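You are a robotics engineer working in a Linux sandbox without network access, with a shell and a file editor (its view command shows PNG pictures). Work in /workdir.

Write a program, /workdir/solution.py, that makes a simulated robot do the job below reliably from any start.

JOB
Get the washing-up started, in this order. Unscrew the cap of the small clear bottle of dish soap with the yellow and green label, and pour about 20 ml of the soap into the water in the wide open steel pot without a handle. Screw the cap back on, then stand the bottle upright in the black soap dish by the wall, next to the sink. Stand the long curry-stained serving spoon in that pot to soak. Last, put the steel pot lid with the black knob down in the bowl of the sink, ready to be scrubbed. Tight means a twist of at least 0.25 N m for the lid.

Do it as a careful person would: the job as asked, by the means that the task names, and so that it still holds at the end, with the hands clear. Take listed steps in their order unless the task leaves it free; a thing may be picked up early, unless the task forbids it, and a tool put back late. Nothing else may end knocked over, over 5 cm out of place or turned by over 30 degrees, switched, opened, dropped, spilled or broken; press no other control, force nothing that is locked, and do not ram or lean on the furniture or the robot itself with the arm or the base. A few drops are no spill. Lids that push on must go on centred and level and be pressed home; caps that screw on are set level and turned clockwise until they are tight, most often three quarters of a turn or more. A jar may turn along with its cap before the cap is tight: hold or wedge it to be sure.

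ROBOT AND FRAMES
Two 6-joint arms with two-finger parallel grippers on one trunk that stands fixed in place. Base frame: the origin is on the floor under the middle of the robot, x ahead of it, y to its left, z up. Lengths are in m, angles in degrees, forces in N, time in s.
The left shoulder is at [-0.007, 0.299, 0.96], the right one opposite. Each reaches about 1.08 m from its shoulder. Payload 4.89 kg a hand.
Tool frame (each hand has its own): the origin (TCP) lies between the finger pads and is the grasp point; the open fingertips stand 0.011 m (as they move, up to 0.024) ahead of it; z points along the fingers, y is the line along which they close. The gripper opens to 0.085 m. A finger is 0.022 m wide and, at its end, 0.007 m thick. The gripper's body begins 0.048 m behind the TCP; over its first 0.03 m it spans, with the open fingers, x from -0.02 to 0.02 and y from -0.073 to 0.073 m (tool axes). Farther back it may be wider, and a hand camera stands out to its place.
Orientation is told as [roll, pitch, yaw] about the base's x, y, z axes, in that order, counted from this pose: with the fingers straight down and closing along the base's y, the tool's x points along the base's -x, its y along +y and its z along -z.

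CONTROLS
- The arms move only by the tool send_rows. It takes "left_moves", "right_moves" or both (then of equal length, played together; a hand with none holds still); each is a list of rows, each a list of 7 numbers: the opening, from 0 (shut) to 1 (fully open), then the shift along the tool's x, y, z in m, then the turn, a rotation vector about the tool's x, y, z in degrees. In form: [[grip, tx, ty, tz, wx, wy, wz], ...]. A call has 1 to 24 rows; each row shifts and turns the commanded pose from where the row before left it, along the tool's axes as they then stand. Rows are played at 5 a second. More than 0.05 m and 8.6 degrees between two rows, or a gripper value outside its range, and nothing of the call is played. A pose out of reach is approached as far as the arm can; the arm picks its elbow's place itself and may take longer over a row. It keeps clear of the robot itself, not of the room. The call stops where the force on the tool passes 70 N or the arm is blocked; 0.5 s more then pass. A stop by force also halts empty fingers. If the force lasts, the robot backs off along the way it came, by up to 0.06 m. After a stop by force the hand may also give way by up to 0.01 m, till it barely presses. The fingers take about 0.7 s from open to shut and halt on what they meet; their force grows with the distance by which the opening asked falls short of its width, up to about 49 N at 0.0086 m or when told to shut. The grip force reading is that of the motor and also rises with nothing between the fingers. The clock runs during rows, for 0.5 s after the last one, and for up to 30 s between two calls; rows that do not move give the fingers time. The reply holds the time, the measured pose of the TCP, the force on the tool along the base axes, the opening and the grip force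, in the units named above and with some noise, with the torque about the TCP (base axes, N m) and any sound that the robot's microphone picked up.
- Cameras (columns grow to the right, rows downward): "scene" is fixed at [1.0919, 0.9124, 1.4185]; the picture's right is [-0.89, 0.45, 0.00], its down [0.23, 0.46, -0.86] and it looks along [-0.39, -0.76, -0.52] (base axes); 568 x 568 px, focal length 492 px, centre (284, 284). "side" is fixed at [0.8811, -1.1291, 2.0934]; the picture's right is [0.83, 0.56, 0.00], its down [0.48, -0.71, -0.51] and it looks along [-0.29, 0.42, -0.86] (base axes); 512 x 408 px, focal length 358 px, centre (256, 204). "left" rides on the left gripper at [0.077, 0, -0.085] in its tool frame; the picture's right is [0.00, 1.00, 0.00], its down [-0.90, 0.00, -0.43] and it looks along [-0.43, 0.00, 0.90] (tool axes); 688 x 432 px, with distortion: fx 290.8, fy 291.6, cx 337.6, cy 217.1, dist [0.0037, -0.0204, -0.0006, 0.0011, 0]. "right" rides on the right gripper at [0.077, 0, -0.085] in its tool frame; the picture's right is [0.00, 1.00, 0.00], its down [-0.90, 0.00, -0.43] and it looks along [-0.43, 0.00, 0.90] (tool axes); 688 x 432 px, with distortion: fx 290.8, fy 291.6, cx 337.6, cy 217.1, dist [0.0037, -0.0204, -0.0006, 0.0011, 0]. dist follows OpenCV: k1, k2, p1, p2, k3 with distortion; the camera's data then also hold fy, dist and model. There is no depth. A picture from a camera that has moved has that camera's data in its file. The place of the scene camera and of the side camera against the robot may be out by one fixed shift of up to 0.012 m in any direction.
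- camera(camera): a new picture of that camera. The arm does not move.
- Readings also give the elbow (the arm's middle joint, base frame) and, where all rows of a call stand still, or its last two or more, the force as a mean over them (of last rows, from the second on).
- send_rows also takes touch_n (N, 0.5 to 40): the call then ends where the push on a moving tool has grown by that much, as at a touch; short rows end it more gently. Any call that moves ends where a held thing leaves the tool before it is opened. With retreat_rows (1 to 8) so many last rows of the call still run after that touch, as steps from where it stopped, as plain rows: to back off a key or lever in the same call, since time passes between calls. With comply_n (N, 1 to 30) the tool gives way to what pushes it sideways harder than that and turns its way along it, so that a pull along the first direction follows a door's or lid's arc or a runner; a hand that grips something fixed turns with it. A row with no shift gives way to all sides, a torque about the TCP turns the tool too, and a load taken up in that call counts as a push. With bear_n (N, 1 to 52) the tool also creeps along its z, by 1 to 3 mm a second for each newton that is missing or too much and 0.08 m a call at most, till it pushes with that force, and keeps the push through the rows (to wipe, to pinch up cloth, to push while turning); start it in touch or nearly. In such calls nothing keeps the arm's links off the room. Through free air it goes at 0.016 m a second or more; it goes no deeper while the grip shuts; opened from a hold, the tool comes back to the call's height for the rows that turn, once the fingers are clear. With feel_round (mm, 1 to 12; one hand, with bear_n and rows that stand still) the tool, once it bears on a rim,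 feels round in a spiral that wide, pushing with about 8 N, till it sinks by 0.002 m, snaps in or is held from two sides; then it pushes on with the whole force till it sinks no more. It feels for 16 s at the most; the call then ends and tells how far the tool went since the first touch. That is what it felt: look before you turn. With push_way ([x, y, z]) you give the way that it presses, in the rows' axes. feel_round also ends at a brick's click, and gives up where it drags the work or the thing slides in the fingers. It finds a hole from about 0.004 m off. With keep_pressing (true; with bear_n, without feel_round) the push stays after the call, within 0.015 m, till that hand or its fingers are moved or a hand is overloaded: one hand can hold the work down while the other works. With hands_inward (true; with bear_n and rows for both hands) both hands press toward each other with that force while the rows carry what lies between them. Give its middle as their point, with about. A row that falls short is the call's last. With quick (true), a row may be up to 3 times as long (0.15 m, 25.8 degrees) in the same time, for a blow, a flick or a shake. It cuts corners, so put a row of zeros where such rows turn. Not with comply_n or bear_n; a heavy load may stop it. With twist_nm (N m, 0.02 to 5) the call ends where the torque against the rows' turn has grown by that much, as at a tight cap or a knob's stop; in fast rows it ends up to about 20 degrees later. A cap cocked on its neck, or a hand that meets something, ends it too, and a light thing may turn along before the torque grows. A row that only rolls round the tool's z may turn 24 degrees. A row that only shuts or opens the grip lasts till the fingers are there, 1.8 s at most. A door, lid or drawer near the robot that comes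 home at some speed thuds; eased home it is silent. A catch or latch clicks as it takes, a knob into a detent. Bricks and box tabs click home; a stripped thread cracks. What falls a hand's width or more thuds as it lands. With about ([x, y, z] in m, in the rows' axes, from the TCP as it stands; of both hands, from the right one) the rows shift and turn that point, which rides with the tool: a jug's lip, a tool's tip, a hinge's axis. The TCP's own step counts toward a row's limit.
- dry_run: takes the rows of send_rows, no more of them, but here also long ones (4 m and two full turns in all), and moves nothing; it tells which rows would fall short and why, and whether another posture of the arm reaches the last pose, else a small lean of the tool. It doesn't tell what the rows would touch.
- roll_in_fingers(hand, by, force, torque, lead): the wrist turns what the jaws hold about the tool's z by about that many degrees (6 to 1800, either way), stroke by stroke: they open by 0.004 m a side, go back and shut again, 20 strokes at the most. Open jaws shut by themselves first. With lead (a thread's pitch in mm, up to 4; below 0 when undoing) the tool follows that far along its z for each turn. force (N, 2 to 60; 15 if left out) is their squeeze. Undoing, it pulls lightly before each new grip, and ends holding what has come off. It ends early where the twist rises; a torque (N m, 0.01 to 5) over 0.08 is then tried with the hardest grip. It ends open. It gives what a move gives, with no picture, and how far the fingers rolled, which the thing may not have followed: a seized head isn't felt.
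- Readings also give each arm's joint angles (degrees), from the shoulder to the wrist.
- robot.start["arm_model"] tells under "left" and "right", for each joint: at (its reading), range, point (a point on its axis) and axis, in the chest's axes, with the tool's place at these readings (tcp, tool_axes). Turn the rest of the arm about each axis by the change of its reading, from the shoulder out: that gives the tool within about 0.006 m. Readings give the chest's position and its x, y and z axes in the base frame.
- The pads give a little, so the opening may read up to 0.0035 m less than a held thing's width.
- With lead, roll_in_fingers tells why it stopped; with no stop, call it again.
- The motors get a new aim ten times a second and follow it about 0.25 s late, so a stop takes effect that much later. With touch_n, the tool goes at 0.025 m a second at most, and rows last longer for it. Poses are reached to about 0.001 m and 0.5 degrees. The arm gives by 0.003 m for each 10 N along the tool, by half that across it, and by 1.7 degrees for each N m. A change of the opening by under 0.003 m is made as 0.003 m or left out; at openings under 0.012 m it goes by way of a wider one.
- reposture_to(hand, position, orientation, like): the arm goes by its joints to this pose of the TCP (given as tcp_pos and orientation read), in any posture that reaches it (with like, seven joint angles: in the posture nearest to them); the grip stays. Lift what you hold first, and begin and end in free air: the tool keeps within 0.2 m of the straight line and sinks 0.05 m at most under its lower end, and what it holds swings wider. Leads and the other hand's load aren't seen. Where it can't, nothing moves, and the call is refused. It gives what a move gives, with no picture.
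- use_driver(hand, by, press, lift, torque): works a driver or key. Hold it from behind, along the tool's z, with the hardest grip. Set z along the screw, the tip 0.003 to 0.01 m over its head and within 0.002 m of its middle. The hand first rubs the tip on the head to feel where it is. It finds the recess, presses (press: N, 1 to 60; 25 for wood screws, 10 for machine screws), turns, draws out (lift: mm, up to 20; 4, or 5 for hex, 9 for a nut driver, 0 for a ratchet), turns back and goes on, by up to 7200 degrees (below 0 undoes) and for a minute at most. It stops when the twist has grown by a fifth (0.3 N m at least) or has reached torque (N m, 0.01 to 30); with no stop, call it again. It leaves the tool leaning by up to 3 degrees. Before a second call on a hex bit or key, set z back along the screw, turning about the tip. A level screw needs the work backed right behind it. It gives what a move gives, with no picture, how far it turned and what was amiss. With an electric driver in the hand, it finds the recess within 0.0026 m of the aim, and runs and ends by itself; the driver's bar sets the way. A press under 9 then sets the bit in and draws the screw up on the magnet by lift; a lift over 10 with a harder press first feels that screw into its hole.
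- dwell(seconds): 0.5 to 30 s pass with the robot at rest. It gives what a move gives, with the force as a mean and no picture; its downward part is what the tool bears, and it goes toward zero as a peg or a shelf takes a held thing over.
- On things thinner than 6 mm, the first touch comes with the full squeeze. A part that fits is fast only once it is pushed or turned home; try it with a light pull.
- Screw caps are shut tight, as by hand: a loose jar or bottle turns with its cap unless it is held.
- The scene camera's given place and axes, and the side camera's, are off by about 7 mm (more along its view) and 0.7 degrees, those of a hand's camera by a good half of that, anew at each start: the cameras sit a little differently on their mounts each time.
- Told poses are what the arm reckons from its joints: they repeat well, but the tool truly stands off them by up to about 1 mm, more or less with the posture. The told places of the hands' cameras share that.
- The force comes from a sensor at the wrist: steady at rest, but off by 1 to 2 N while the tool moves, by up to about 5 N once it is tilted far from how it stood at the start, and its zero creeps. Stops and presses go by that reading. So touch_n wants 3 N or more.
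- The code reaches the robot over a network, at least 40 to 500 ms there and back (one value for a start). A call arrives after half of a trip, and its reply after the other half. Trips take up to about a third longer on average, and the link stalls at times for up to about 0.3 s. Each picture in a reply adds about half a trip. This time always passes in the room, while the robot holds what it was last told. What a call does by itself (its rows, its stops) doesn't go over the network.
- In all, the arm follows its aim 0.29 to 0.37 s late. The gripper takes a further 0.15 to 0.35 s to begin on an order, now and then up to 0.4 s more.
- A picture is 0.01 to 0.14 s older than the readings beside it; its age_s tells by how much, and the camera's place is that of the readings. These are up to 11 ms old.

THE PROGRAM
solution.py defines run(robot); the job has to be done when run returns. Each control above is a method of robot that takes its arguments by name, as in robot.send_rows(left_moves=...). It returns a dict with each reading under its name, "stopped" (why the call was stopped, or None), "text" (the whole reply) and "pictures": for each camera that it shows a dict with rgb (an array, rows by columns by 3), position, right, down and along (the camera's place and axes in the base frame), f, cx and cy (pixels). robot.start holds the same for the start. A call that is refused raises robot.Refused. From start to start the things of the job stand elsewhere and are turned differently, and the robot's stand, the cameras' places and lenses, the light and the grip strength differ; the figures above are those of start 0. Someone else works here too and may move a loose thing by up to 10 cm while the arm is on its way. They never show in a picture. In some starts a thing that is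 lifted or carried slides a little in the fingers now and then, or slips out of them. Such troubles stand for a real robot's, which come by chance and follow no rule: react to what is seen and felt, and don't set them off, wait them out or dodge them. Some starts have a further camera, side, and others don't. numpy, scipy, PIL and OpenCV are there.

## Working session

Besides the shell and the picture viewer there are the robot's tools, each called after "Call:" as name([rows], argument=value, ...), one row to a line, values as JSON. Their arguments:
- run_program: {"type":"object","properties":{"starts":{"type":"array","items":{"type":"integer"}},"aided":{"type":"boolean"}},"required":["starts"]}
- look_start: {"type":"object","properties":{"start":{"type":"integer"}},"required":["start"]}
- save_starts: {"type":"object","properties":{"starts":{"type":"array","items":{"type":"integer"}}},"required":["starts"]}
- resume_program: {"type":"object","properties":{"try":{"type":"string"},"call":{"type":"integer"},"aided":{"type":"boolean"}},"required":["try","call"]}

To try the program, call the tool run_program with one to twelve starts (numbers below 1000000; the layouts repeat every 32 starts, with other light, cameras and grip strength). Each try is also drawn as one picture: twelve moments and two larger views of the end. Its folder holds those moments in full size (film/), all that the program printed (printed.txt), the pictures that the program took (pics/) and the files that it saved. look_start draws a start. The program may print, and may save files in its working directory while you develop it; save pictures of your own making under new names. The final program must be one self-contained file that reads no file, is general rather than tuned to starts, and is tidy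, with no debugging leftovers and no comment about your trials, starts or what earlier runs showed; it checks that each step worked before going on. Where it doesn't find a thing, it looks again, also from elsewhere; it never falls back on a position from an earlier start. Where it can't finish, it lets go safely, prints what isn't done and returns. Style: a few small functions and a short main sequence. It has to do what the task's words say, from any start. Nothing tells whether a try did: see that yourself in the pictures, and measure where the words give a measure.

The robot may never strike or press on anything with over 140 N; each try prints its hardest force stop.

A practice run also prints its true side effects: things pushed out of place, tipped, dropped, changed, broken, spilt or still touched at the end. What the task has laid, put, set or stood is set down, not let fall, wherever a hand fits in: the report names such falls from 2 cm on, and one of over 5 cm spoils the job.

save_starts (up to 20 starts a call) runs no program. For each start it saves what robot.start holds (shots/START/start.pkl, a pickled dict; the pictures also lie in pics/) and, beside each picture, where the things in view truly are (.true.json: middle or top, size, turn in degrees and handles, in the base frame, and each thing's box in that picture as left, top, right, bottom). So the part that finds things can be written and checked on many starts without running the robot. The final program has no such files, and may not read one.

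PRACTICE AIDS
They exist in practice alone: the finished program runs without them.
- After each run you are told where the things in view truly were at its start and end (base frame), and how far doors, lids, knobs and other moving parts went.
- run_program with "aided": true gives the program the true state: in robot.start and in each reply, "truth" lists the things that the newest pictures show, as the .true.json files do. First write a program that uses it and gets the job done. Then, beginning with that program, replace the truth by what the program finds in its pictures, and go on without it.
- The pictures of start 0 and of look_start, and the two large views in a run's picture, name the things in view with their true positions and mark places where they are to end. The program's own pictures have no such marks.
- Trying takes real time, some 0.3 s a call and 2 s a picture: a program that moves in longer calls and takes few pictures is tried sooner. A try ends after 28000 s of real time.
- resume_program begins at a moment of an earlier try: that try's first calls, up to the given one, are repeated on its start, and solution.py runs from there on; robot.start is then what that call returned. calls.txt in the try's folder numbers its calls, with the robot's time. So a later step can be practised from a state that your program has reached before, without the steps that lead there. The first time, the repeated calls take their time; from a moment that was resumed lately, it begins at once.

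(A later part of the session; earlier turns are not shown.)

Call:
run_program(starts=[105,107,108,110,113,115,117,118,126,101,120,127])

```text
start 105: the program ran to its end; ended at 369 s after 146 calls; force stops 0; side effects: none; picture: runs/018_start105/film.png
truly, at the start (base frame, m): dish soap bottle middle [0.777, -0.052, 0.93], turned -24.0 degrees; rice pot middle [0.765, 0.125, 0.902], turned -15.0 degrees; black soap dish top [0.555, -1.334, 0.854], turned 180.0 degrees; serving spoon middle [0.662, 0.479, 0.861], turned 75.0 degrees; rice pot top [0.765, 0.125, 0.854], turned -15.0 degrees; pot lid middle [0.527, -0.95, 0.878], turned 178.0 degrees
truly, at the end (base frame, m): dish soap bottle middle [0.494, -1.323, 0.934], turned -84.0 degrees; rice pot middle [0.765, 0.125, 0.902], turned -15.0 degrees; black soap dish top [0.555, -1.334, 0.854], turned 180.0 degrees; serving spoon middle [0.786, 0.068, 0.931], turned 114.0 degrees; rice pot top [0.765, 0.125, 0.854], turned -15.0 degrees; pot lid middle [0.137, -1.137, 0.708], turned 143.0 degrees; left tap handle middle [0.211, -1.331, 1.093], turned to 0.0 degrees (shut 0.0, open 90.0); right tap handle middle [0.069, -1.331, 1.093], turned to 0.0 degrees (shut 0.0, open 90.0); tap spout middle [0.14, -1.332, 1.223], turned to 0.0 degrees (shut 0.0, open -75.0); lid middle [0.494, -1.323, 1.007], turned -120.0 degrees
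truly, parts that move: left tap handle turns from 0 (shut) to 90 (open) degrees: 0 at the start, 0 to 0 on the way, 0 at the end; tap spout turns from 0 (shut) to -75 (open) degrees: 0 at the start, 0 to 0 on the way, 0 at the end; sink wall socket switch turns from -7 (shut) to 7 (open) degrees: -7 at the start, -7 to -7 on the way, -7 at the end; right tap handle turns from 0 (shut) to 90 (open) degrees: 0 at the start, 0 to 0 on the way, 0 at the end; dial turns from 0 (shut) to 355 (open) degrees: 0 at the start, 0 to 0 on the way, 0 at the end; hob front left knob turns from 0 (shut) to 160 (open) degrees: 0 at the start, 0 to 0 on the way, 0 at the end; hob back left knob turns from 0 (shut) to 160 (open) degrees: 0 at the start, 0 to 0 on the way, 0 at the end; stop cock knob turns from 0 (shut) to 180 (open) degrees: 180 at the start, 180 to 180 on the way, 180 at the end
Poured 21 ml of soap.

start 107: the program ran to its end; ended at 390 s after 148 calls; force stops 0; side effects: none; picture: runs/018_start107/film.png
truly, at the start (base frame, m): dish soap bottle middle [0.676, 0.046, 0.93], turned 93.0 degrees; rice pot middle [0.8, 0.2, 0.902], turned -180.0 degrees; black soap dish top [0.555, -1.234, 0.854], turned 180.0 degrees; serving spoon middle [0.709, 0.443, 0.861], turned 175.0 degrees; rice pot top [0.8, 0.2, 0.854], turned -180.0 degrees; pot lid middle [0.582, -0.897, 0.878], turned -66.0 degrees; sink top [0.14, -1.05, 0.68], turned -180.0 degrees; lid middle [0.676, 0.046, 1.002], turned 93.0 degrees
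truly, at the end (base frame, m): dish soap bottle middle [0.494, -1.23, 0.934], turned -82.0 degrees; rice pot middle [0.8, 0.2, 0.902], turned -180.0 degrees; black soap dish top [0.555, -1.234, 0.854], turned 180.0 degrees; serving spoon middle [0.82, 0.15, 0.929], turned 119.0 degrees; rice pot top [0.8, 0.2, 0.854], turned -180.0 degrees; pot lid middle [0.137, -1.04, 0.708], turned -108.0 degrees; sink top [0.14, -1.05, 0.68], turned -180.0 degrees; left tap handle middle [0.211, -1.231, 1.093], turned to 0.0 degrees (shut 0.0, open 90.0); tap spout middle [0.14, -1.232, 1.223], turned to 0.0 degrees (shut 0.0, open -75.0); lid middle [0.494, -1.23, 1.007], turned 165.0 degrees
truly, parts that move: left tap handle turns from 0 (shut) to 90 (open) degrees: 0 at the start, 0 to 0 on the way, 0 at the end; sink wall socket switch turns from -7 (shut) to 7 (open) degrees: -7 at the start, -7 to -7 on the way, -7 at the end; tap spout turns from 0 (shut) to -75 (open) degrees: 0 at the start, 0 to 0 on the way, 0 at the end; right tap handle turns from 0 (shut) to 90 (open) degrees: 0 at the start, 0 to 0 on the way, 0 at the end; dial turns from 0 (shut) to 355 (open) degrees: 0 at the start, 0 to 0 on the way, 0 at the end; hob front left knob turns from 0 (shut) to 160 (open) degrees: 0 at the start, 0 to 0 on the way, 0 at the end; stop cock knob turns from 0 (shut) to 180 (open) degrees: 180 at the start, 180 to 180 on the way, 180 at the end
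Poured 22 ml of soap.

start 108: the program ran to its end; ended at 408 s after 150 calls; force stops 0; side effects: none; picture: runs/018_start108/film.png
truly, at the start (base frame, m): dish soap bottle middle [0.828, -0.162, 0.93], turned -14.0 degrees; rice pot middle [0.725, 0.167, 0.902], turned -19.0 degrees; black soap dish top [0.555, -1.284, 0.854], turned 180.0 degrees; serving spoon middle [0.707, 0.457, 0.861], turned 24.0 degrees; rice pot top [0.725, 0.167, 0.854], turned -19.0 degrees; pot lid middle [0.711, -0.838, 0.878], turned 123.0 degrees; sink top [0.14, -1.1, 0.68], turned -180.0 degrees
truly, at the end (base frame, m): dish soap bottle middle [0.498, -1.277, 0.934], turned -79.0 degrees; rice pot middle [0.725, 0.167, 0.902], turned -19.0 degrees; black soap dish top [0.555, -1.284, 0.854], turned 180.0 degrees; serving spoon middle [0.753, 0.114, 0.931], turned 115.0 degrees; rice pot top [0.725, 0.167, 0.854], turned -19.0 degrees; pot lid middle [0.145, -1.095, 0.708], turned 69.0 degrees; sink top [0.14, -1.1, 0.68], turned -180.0 degrees; left tap handle middle [0.211, -1.281, 1.093], turned to 0.0 degrees (shut 0.0, open 90.0); tap spout middle [0.14, -1.282, 1.223], turned to 0.0 degrees (shut 0.0, open -75.0); right tap handle middle [0.069, -1.281, 1.093], turned to 0.0 degrees (shut 0.0, open 90.0); lid middle [0.498, -1.277, 1.007], turned -96.0 degrees
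truly, parts that move: left tap handle turns from 0 (shut) to 90 (open) degrees: 0 at the start, 0 to 0 on the way, 0 at the end; sink wall socket switch turns from -7 (shut) to 7 (open) degrees: -7 at the start, -7 to -7 on the way, -7 at the end; tap spout turns from 0 (shut) to -75 (open) degrees: 0 at the start, 0 to 0 on the way, 0 at the end; right tap handle turns from 0 (shut) to 90 (open) degrees: 0 at the start, 0 to 0 on the way, 0 at the end; dial turns from 0 (shut) to 355 (open) degrees: 0 at the start, 0 to 0 on the way, 0 at the end; hob front left knob turns from 0 (shut) to 160 (open) degrees: 0 at the start, 0 to 0 on the way, 0 at the end; kettle switch turns from 0 (shut) to 14 (open) degrees: 0 at the start, 0 to 0 on the way, 0 at the end; stop cock knob turns from 0 (shut) to 180 (open) degrees: 180 at the start, 180 to 180 on the way, 180 at the end
Poured 21 ml of soap.

start 110: the program ran to its end; ended at 391 s after 148 calls; force stops 0; side effects: none; picture: runs/018_start110/film.png
truly, at the start (base frame, m): dish soap bottle middle [0.81, -0.078, 0.93], turned -151.0 degrees; rice pot middle [0.699, 0.091, 0.902], turned -168.0 degrees; black soap dish top [0.555, -1.334, 0.854], turned 180.0 degrees; serving spoon middle [0.745, 0.345, 0.861], turned -153.0 degrees; pot lid middle [0.464, -0.981, 0.878], turned 2.0 degrees; sink top [0.14, -1.15, 0.68], turned -180.0 degrees
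truly, at the end (base frame, m): dish soap bottle middle [0.493, -1.328, 0.934], turned -85.0 degrees; rice pot middle [0.699, 0.091, 0.902], turned -168.0 degrees; black soap dish top [0.555, -1.334, 0.854], turned 180.0 degrees; serving spoon middle [0.737, 0.117, 0.926], turned -141.0 degrees; rice pot top [0.699, 0.091, 0.854], turned -168.0 degrees; pot lid middle [0.129, -1.138, 0.708], turned -27.0 degrees; sink top [0.14, -1.15, 0.68], turned -180.0 degrees; left tap handle middle [0.211, -1.331, 1.093], turned to 0.0 degrees (shut 0.0, open 90.0); right tap handle middle [0.069, -1.331, 1.093], turned to 0.0 degrees (shut 0.0, open 90.0); tap spout middle [0.14, -1.332, 1.223], turned to 0.0 degrees (shut 0.0, open -75.0); lid middle [0.493, -1.328, 1.007], turned -63.0 degrees
truly, parts that move: left tap handle turns from 0 (shut) to 90 (open) degrees: 0 at the start, 0 to 0 on the way, 0 at the end; tap spout turns from 0 (shut) to -75 (open) degrees: 0 at the start, 0 to 0 on the way, 0 at the end; sink wall socket switch turns from -7 (shut) to 7 (open) degrees: -7 at the start, -7 to -7 on the way, -7 at the end; right tap handle turns from 0 (shut) to 90 (open) degrees: 0 at the start, 0 to 0 on the way, 0 at the end; dial turns from 0 (shut) to 355 (open) degrees: 0 at the start, 0 to 0 on the way, 0 at the end; kettle switch turns from 0 (shut) to 14 (open) degrees: 0 at the start, 0 to 0 on the way, 0 at the end; stop cock knob turns from 0 (shut) to 180 (open) degrees: 180 at the start, 180 to 180 on the way, 180 at the end
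Poured 21 ml of soap.

start 113: the program ran to its end; ended at 373 s after 150 calls; force stops 0; side effects: none; picture: runs/018_start113/film.png
truly, at the start (base frame, m): dish soap bottle middle [0.803, -0.171, 0.93], turned -56.0 degrees; rice pot middle [0.783, 0.135, 0.902], turned -63.0 degrees; black soap dish top [0.604, -1.334, 0.854], turned 180.0 degrees; serving spoon middle [0.832, 0.464, 0.861], turned -85.0 degrees; rice pot top [0.783, 0.135, 0.854], turned -63.0 degrees; pot lid middle [0.745, -0.968, 0.878], turned -76.0 degrees
truly, at the end (base frame, m): dish soap bottle middle [0.541, -1.326, 0.934], turned -81.0 degrees; rice pot middle [0.783, 0.135, 0.902], turned -63.0 degrees; black soap dish top [0.604, -1.334, 0.854], turned 180.0 degrees; serving spoon middle [0.817, 0.174, 0.928], turned -137.0 degrees; rice pot top [0.783, 0.135, 0.854], turned -63.0 degrees; pot lid middle [0.186, -1.134, 0.708], turned -119.0 degrees; left tap handle middle [0.26, -1.331, 1.093], turned to 0.0 degrees (shut 0.0, open 90.0); right tap handle middle [0.118, -1.331, 1.093], turned to 0.0 degrees (shut 0.0, open 90.0); tap spout middle [0.189, -1.332, 1.223], turned to 0.0 degrees (shut 0.0, open -75.0); lid middle [0.541, -1.326, 1.007], turned -143.0 degrees
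truly, parts that move: left tap handle turns from 0 (shut) to 90 (open) degrees: 0 at the start, 0 to 0 on the way, 0 at the end; tap spout turns from 0 (shut) to -75 (open) degrees: 0 at the start, 0 to 0 on the way, 0 at the end; sink wall socket switch turns from -7 (shut) to 7 (open) degrees: -7 at the start, -7 to -7 on the way, -7 at the end; right tap handle turns from 0 (shut) to 90 (open) degrees: 0 at the start, 0 to 0 on the way, 0 at the end; dial turns from 0 (shut) to 355 (open) degrees: 0 at the start, 0 to 0 on the way, 0 at the end; hob front left knob turns from 0 (shut) to 160 (open) degrees: 0 at the start, 0 to 0 on the way, 0 at the end; kettle switch turns from 0 (shut) to 14 (open) degrees: 0 at the start, 0 to 0 on the way, 0 at the end; hob back left knob turns from 0 (shut) to 160 (open) degrees: 0 at the start, 0 to 0 on the way, 0 at the end
Poured 21 ml of soap.

start 115: the program ran to its end; ended at 368 s after 146 calls; force stops 0; side effects: none; picture: runs/018_start115/film.png
truly, at the start (base frame, m): dish soap bottle middle [0.628, -0.007, 0.93], turned -165.0 degrees; rice pot middle [0.8, 0.1, 0.902], turned -180.0 degrees; black soap dish top [0.555, -1.334, 0.854], turned 180.0 degrees; serving spoon middle [0.79, 0.371, 0.861], turned 68.0 degrees; rice pot top [0.8, 0.1, 0.854], turned -180.0 degrees; pot lid middle [0.555, -1.057, 0.878], turned 73.0 degrees; lid middle [0.628, -0.007, 1.002], turned -165.0 degrees
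truly, at the end (base frame, m): dish soap bottle middle [0.491, -1.321, 0.934], turned -84.0 degrees; rice pot middle [0.8, 0.1, 0.902], turned 180.0 degrees; black soap dish top [0.555, -1.334, 0.854], turned 180.0 degrees; serving spoon middle [0.815, 0.047, 0.929], turned 111.0 degrees; rice pot top [0.8, 0.1, 0.854], turned 180.0 degrees; pot lid middle [0.136, -1.137, 0.708], turned 40.0 degrees; left tap handle middle [0.211, -1.331, 1.093], turned to 0.0 degrees (shut 0.0, open 90.0); tap spout middle [0.14, -1.332, 1.223], turned to 0.0 degrees (shut 0.0, open -75.0); lid middle [0.491, -1.321, 1.007], turned -96.0 degrees
truly, parts that move: spray bottle trigger turns from 0 (shut) to 20 (open) degrees: -0 at the start, -0 to -0 on the way, -0 at the end; left tap handle turns from 0 (shut) to 90 (open) degrees: 0 at the start, 0 to 0 on the way, 0 at the end; sink wall socket switch turns from -7 (shut) to 7 (open) degrees: -7 at the start, -7 to -7 on the way, -7 at the end; tap spout turns from 0 (shut) to -75 (open) degrees: 0 at the start, 0 to 0 on the way, 0 at the end; dial turns from 0 (shut) to 355 (open) degrees: 0 at the start, 0 to 0 on the way, 0 at the end; hob front left knob turns from 0 (shut) to 160 (open) degrees: 0 at the start, 0 to 0 on the way, 0 at the end; kettle switch turns from 0 (shut) to 14 (open) degrees: 0 at the start, 0 to 0 on the way, 0 at the end; hob back left knob turns from 0 (shut) to 160 (open) degrees: 0 at the start, 0 to 0 on the way, 0 at the end
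Poured 20 ml of soap.

start 117: the program ran to its end; ended at 456 s after 160 calls; force stops 0; side effects: none; picture: runs/018_start117/film.png
truly, at the start (base frame, m): dish soap bottle middle [0.82, -0.114, 0.93], turned 58.0 degrees; rice pot middle [0.746, 0.092, 0.902], turned -104.0 degrees; black soap dish top [0.554, -1.284, 0.854], turned 180.0 degrees; serving spoon middle [0.681, 0.466, 0.861], turned -113.0 degrees; pot lid middle [0.51, -1.014, 0.878], turned -102.0 degrees; sink top [0.14, -1.1, 0.68], turned 180.0 degrees
truly, at the end (base frame, m): dish soap bottle middle [0.495, -1.274, 0.934], turned -83.0 degrees; rice pot middle [0.746, 0.092, 0.902], turned -104.0 degrees; black soap dish top [0.554, -1.284, 0.854], turned 180.0 degrees; serving spoon middle [0.79, 0.121, 0.929], turned -139.0 degrees; rice pot top [0.746, 0.092, 0.854], turned -104.0 degrees; pot lid middle [0.141, -1.084, 0.708], turned -133.0 degrees; sink top [0.14, -1.1, 0.68], turned 180.0 degrees; left tap handle middle [0.21, -1.281, 1.093], turned to 0.0 degrees (shut 0.0, open 90.0); right tap handle middle [0.068, -1.281, 1.093], turned to 0.0 degrees (shut 0.0, open 90.0); tap spout middle [0.139, -1.282, 1.223], turned to 0.0 degrees (shut 0.0, open -75.0); lid middle [0.495, -1.274, 1.007], turned 149.0 degrees
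truly, parts that move: left tap handle turns from 0 (shut) to 90 (open) degrees: 0 at the start, 0 to 0 on the way, 0 at the end; sink wall socket switch turns from -7 (shut) to 7 (open) degrees: -7 at the start, -7 to -7 on the way, -7 at the end; tap spout turns from 0 (shut) to -75 (open) degrees: 0 at the start, 0 to 0 on the way, 0 at the end; right tap handle turns from 0 (shut) to 90 (open) degrees: 0 at the start, 0 to 0 on the way, 0 at the end; dial turns from 0 (shut) to 355 (open) degrees: 0 at the start, 0 to 0 on the way, 0 at the end; hob front left knob turns from 0 (shut) to 160 (open) degrees: 0 at the start, 0 to 0 on the way, 0 at the end
Poured 20 ml of soap.

start 118: the program ran to its end; ended at 393 s after 147 calls; force stops 0; side effects: none; picture: runs/018_start118/film.png
truly, at the start (base frame, m): dish soap bottle middle [0.68, -0.032, 0.93], turned 12.0 degrees; rice pot middle [0.766, 0.175, 0.902], turned 25.0 degrees; black soap dish top [0.555, -1.234, 0.854], turned 180.0 degrees; serving spoon middle [0.772, 0.545, 0.861], turned 104.0 degrees; rice pot top [0.766, 0.175, 0.854], turned 25.0 degrees; pot lid middle [0.658, -0.831, 0.878], turned 176.0 degrees; sink top [0.14, -1.05, 0.68], turned -180.0 degrees; lid middle [0.68, -0.032, 1.002], turned 12.0 degrees
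truly, at the end (base frame, m): dish soap bottle middle [0.496, -1.227, 0.934], turned -83.0 degrees; rice pot middle [0.766, 0.175, 0.902], turned 25.0 degrees; black soap dish top [0.555, -1.234, 0.854], turned 180.0 degrees; serving spoon middle [0.795, 0.127, 0.93], turned 116.0 degrees; rice pot top [0.766, 0.175, 0.854], turned 25.0 degrees; pot lid middle [0.141, -1.038, 0.708], turned 126.0 degrees; left tap handle middle [0.211, -1.231, 1.093], turned to 0.0 degrees (shut 0.0, open 90.0); right tap handle middle [0.069, -1.231, 1.093], turned to 0.0 degrees (shut 0.0, open 90.0); lid middle [0.496, -1.227, 1.007], turned -94.0 degrees
truly, parts that move: left tap handle turns from 0 (shut) to 90 (open) degrees: 0 at the start, 0 to 0 on the way, 0 at the end; sink wall socket switch turns from -7 (shut) to 7 (open) degrees: -7 at the start, -7 to -7 on the way, -7 at the end; tap spout turns from 0 (shut) to -75 (open) degrees: 0 at the start, 0 to 0 on the way, 0 at the end; right tap handle turns from 0 (shut) to 90 (open) degrees: 0 at the start, 0 to 0 on the way, 0 at the end; dial turns from 0 (shut) to 355 (open) degrees: 0 at the start, 0 to 0 on the way, 0 at the end; hob front left knob turns from 0 (shut) to 160 (open) degrees: 0 at the start, 0 to 0 on the way, 0 at the end; hob back left knob turns from 0 (shut) to 160 (open) degrees: 0 at the start, 0 to 0 on the way, 0 at the end; kettle switch turns from 0 (shut) to 14 (open) degrees: 0 at the start, 0 to 0 on the way, 0 at the end
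Poured 20 ml of soap.

start 126: the program ran to its end; ended at 380 s after 148 calls; force stops 0; side effects: none; picture: runs/018_start126/film.png
truly, at the start (base frame, m): dish soap bottle middle [0.806, -0.141, 0.93], turned -27.0 degrees; rice pot middle [0.745, 0.041, 0.902], turned -178.0 degrees; black soap dish top [0.605, -1.284, 0.854], turned 180.0 degrees; serving spoon middle [0.769, 0.507, 0.861], turned -165.0 degrees; rice pot top [0.745, 0.041, 0.854], turned -178.0 degrees; pot lid middle [0.741, -0.987, 0.878], turned 131.0 degrees; sink top [0.19, -1.1, 0.68], turned -180.0 degrees
truly, at the end (base frame, m): dish soap bottle middle [0.547, -1.275, 0.934], turned -80.0 degrees; rice pot middle [0.745, 0.041, 0.902], turned -178.0 degrees; black soap dish top [0.605, -1.284, 0.854], turned 180.0 degrees; serving spoon middle [0.76, -0.015, 0.93], turned 109.0 degrees; rice pot top [0.745, 0.041, 0.854], turned -178.0 degrees; pot lid middle [0.187, -1.084, 0.708], turned 89.0 degrees; sink top [0.19, -1.1, 0.68], turned -180.0 degrees; left tap handle middle [0.261, -1.281, 1.093], turned to 0.0 degrees (shut 0.0, open 90.0); right tap handle middle [0.119, -1.281, 1.093], turned to 0.0 degrees (shut 0.0, open 90.0); tap spout middle [0.19, -1.282, 1.223], turned to 0.0 degrees (shut 0.0, open -75.0); lid middle [0.547, -1.275, 1.007], turned -111.0 degrees
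truly, parts that move: left tap handle turns from 0 (shut) to 90 (open) degrees: 0 at the start, 0 to 0 on the way, 0 at the end; tap spout turns from 0 (shut) to -75 (open) degrees: 0 at the start, 0 to 0 on the way, 0 at the end; sink wall socket switch turns from -7 (shut) to 7 (open) degrees: -7 at the start, -7 to -7 on the way, -7 at the end; right tap handle turns from 0 (shut) to 90 (open) degrees: 0 at the start, 0 to 0 on the way, 0 at the end; dial turns from 0 (shut) to 355 (open) degrees: 0 at the start, 0 to 0 on the way, 0 at the end; hob front left knob turns from 0 (shut) to 160 (open) degrees: 0 at the start, 0 to 0 on the way, 0 at the end; stop cock knob turns from 0 (shut) to 180 (open) degrees: 180 at the start, 180 to 180 on the way, 180 at the end
Poured 22 ml of soap.

start 101: the program ran to its end; ended at 446 s after 184 calls; force stops 0; side effects: none; picture: runs/018_start101/film.png
truly, at the start (base frame, m): dish soap bottle middle [0.947, 0.148, 0.93], turned -25.0 degrees; rice pot middle [0.747, 0.166, 0.902], turned -104.0 degrees; black soap dish top [0.605, -1.234, 0.854], turned 180.0 degrees; serving spoon middle [0.753, 0.597, 0.861], turned 142.0 degrees; rice pot top [0.747, 0.166, 0.854], turned -104.0 degrees; pot lid middle [0.674, -0.936, 0.878], turned 42.0 degrees; sink top [0.19, -1.05, 0.68], turned -180.0 degrees
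truly, at the end (base frame, m): dish soap bottle middle [0.547, -1.23, 0.934], turned -78.0 degrees; rice pot middle [0.747, 0.166, 0.902], turned -104.0 degrees; black soap dish top [0.605, -1.234, 0.854], turned -180.0 degrees; serving spoon middle [0.768, 0.114, 0.93], turned 116.0 degrees; rice pot top [0.747, 0.166, 0.854], turned -104.0 degrees; pot lid middle [0.186, -1.039, 0.708], turned 6.0 degrees; left tap handle middle [0.261, -1.231, 1.093], turned to 0.0 degrees (shut 0.0, open 90.0); tap spout middle [0.19, -1.232, 1.223], turned to 0.0 degrees (shut 0.0, open -75.0); lid middle [0.547, -1.23, 1.007], turned -126.0 degrees
truly, parts that move: spray bottle trigger turns from 0 (shut) to 20 (open) degrees: -0 at the start, -0 to -0 on the way, -0 at the end; soap dispenser pump slides from 0 (shut) to 13 (open) mm: -0 at the start, -0 to -0 on the way, -0 at the end; left tap handle turns from 0 (shut) to 90 (open) degrees: 0 at the start, 0 to 0 on the way, 0 at the end; tap spout turns from 0 (shut) to -75 (open) degrees: 0 at the start, 0 to 0 on the way, 0 at the end; sink wall socket switch turns from -7 (shut) to 7 (open) degrees: -7 at the start, -7 to -7 on the way, -7 at the end; right tap handle turns from 0 (shut) to 90 (open) degrees: 0 at the start, 0 to 0 on the way, 0 at the end; dial turns from 0 (shut) to 355 (open) degrees: 0 at the start, 0 to 0 on the way, 0 at the end; hob front left knob turns from 0 (shut) to 160 (open) degrees: 0 at the start, 0 to 0 on the way, 0 at the end
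Poured 21 ml of soap.

start 120: the program ran to its end; ended at 471 s after 180 calls; force stops 0; side effects: none; picture: runs/018_start120/film.png
truly, at the start (base frame, m): dish soap bottle middle [0.911, -0.035, 0.93], turned -61.0 degrees; rice pot middle [0.819, 0.19, 0.902], turned -174.0 degrees; black soap dish top [0.605, -1.284, 0.854], turned 180.0 degrees; serving spoon middle [0.791, 0.394, 0.861], turned -7.0 degrees; pot lid middle [0.796, -0.917, 0.878], turned -175.0 degrees; sink top [0.19, -1.1, 0.68], turned -180.0 degrees
truly, at the end (base frame, m): dish soap bottle middle [0.548, -1.276, 0.934], turned -77.0 degrees; rice pot middle [0.819, 0.19, 0.902], turned -174.0 degrees; black soap dish top [0.605, -1.284, 0.854], turned 180.0 degrees; serving spoon middle [0.857, 0.234, 0.931], turned -134.0 degrees; rice pot top [0.819, 0.19, 0.854], turned -174.0 degrees; pot lid middle [0.191, -1.09, 0.708], turned 138.0 degrees; sink top [0.19, -1.1, 0.68], turned -180.0 degrees; left tap handle middle [0.261, -1.281, 1.093], turned to 0.0 degrees (shut 0.0, open 90.0); right tap handle middle [0.119, -1.281, 1.093], turned to 0.0 degrees (shut 0.0, open 90.0); tap spout middle [0.19, -1.282, 1.223], turned to 0.0 degrees (shut 0.0, open -75.0); lid middle [0.548, -1.276, 1.007], turned -151.0 degrees
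truly, parts that move: left tap handle turns from 0 (shut) to 90 (open) degrees: 0 at the start, 0 to 0 on the way, 0 at the end; tap spout turns from 0 (shut) to -75 (open) degrees: 0 at the start, 0 to 0 on the way, 0 at the end; sink wall socket switch turns from -7 (shut) to 7 (open) degrees: -7 at the start, -7 to -7 on the way, -7 at the end; right tap handle turns from 0 (shut) to 90 (open) degrees: 0 at the start, 0 to 0 on the way, 0 at the end; dial turns from 0 (shut) to 355 (open) degrees: 0 at the start, 0 to 0 on the way, 0 at the end; kettle switch turns from 0 (shut) to 14 (open) degrees: 0 at the start, 0 to 0 on the way, 0 at the end; stop cock knob turns from 0 (shut) to 180 (open) degrees: 180 at the start, 180 to 180 on the way, 180 at the end
Poured 20 ml of soap.

start 127: the program ran to its end; ended at 375 s after 151 calls; force stops 0; side effects: none; picture: runs/018_start127/film.png
truly, at the start (base frame, m): dish soap bottle middle [0.781, -0.215, 0.93], turned -59.0 degrees; rice pot middle [0.745, 0.154, 0.902], turned 136.0 degrees; black soap dish top [0.555, -1.284, 0.854], turned 180.0 degrees; serving spoon middle [0.806, 0.546, 0.861], turned 101.0 degrees; rice pot top [0.745, 0.154, 0.854], turned 136.0 degrees; pot lid middle [0.718, -0.859, 0.878], turned -9.0 degrees; sink top [0.14, -1.1, 0.68], turned -180.0 degrees
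truly, at the end (base frame, m): dish soap bottle middle [0.495, -1.276, 0.934], turned -83.0 degrees; rice pot middle [0.745, 0.154, 0.902], turned 136.0 degrees; black soap dish top [0.555, -1.284, 0.854], turned 180.0 degrees; serving spoon middle [0.761, 0.103, 0.928], turned 114.0 degrees; rice pot top [0.745, 0.154, 0.854], turned 136.0 degrees; pot lid middle [0.138, -1.089, 0.708], turned -60.0 degrees; sink top [0.14, -1.1, 0.68], turned -180.0 degrees; left tap handle middle [0.211, -1.281, 1.093], turned to 0.0 degrees (shut 0.0, open 90.0); right tap handle middle [0.069, -1.281, 1.093], turned to 0.0 degrees (shut 0.0, open 90.0); tap spout middle [0.14, -1.282, 1.223], turned to 0.0 degrees (shut 0.0, open -75.0); lid middle [0.495, -1.276, 1.007], turned -148.0 degrees
truly, parts that move: left tap handle turns from 0 (shut) to 90 (open) degrees: 0 at the start, 0 to 0 on the way, 0 at the end; sink wall socket switch turns from -7 (shut) to 7 (open) degrees: -7 at the start, -7 to -7 on the way, -7 at the end; tap spout turns from 0 (shut) to -75 (open) degrees: 0 at the start, 0 to 0 on the way, 0 at the end; right tap handle turns from 0 (shut) to 90 (open) degrees: 0 at the start, 0 to 0 on the way, 0 at the end; dial turns from 0 (shut) to 355 (open) degrees: 0 at the start, 0 to 0 on the way, 0 at the end; hob front left knob turns from 0 (shut) to 160 (open) degrees: 0 at the start, 0 to 0 on the way, 0 at the end; hob back left knob turns from 0 (shut) to 160 (open) degrees: 0 at the start, 0 to 0 on the way, 0 at the end; kettle switch turns from 0 (shut) to 14 (open) degrees: 0 at the start, 0 to 0 on the way, 0 at the end
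Poured 20 ml of soap.
```

```bash
cd /workdir; md5sum solution.py; wc -l solution.py; ls runs | grep '^018' ; ls runs/018_start101; for d in runs/018_start*; do echo "== $d"; cat $d/printed.txt | head -20; wc -l < $d/calls.txt; done
```

```text
423b6fb99173449f6c7e55160f530c09  solution.py
707 solution.py
018_start101
018_start105
018_start107
018_start108
018_start110
018_start113
018_start115
018_start117
018_start118
018_start120
018_start126
018_start127
calls.txt
film
film.png
pics
printed.txt
solution.py
== runs/018_start101
Poured 21 ml of soap.
184
== runs/018_start105
Poured 21 ml of soap.
146
== runs/018_start107
Poured 22 ml of soap.
148
== runs/018_start108
Poured 21 ml of soap.
150
== runs/018_start110
Poured 21 ml of soap.
148
== runs/018_start113
Poured 21 ml of soap.
150
== runs/018_start115
Poured 20 ml of soap.
146
== runs/018_start117
Poured 20 ml of soap.
160
== runs/018_start118
Poured 20 ml of soap.
147
== runs/018_start120
Poured 20 ml of soap.
180
== runs/018_start126
Poured 22 ml of soap.
148
== runs/018_start127
Poured 20 ml of soap.
151
```

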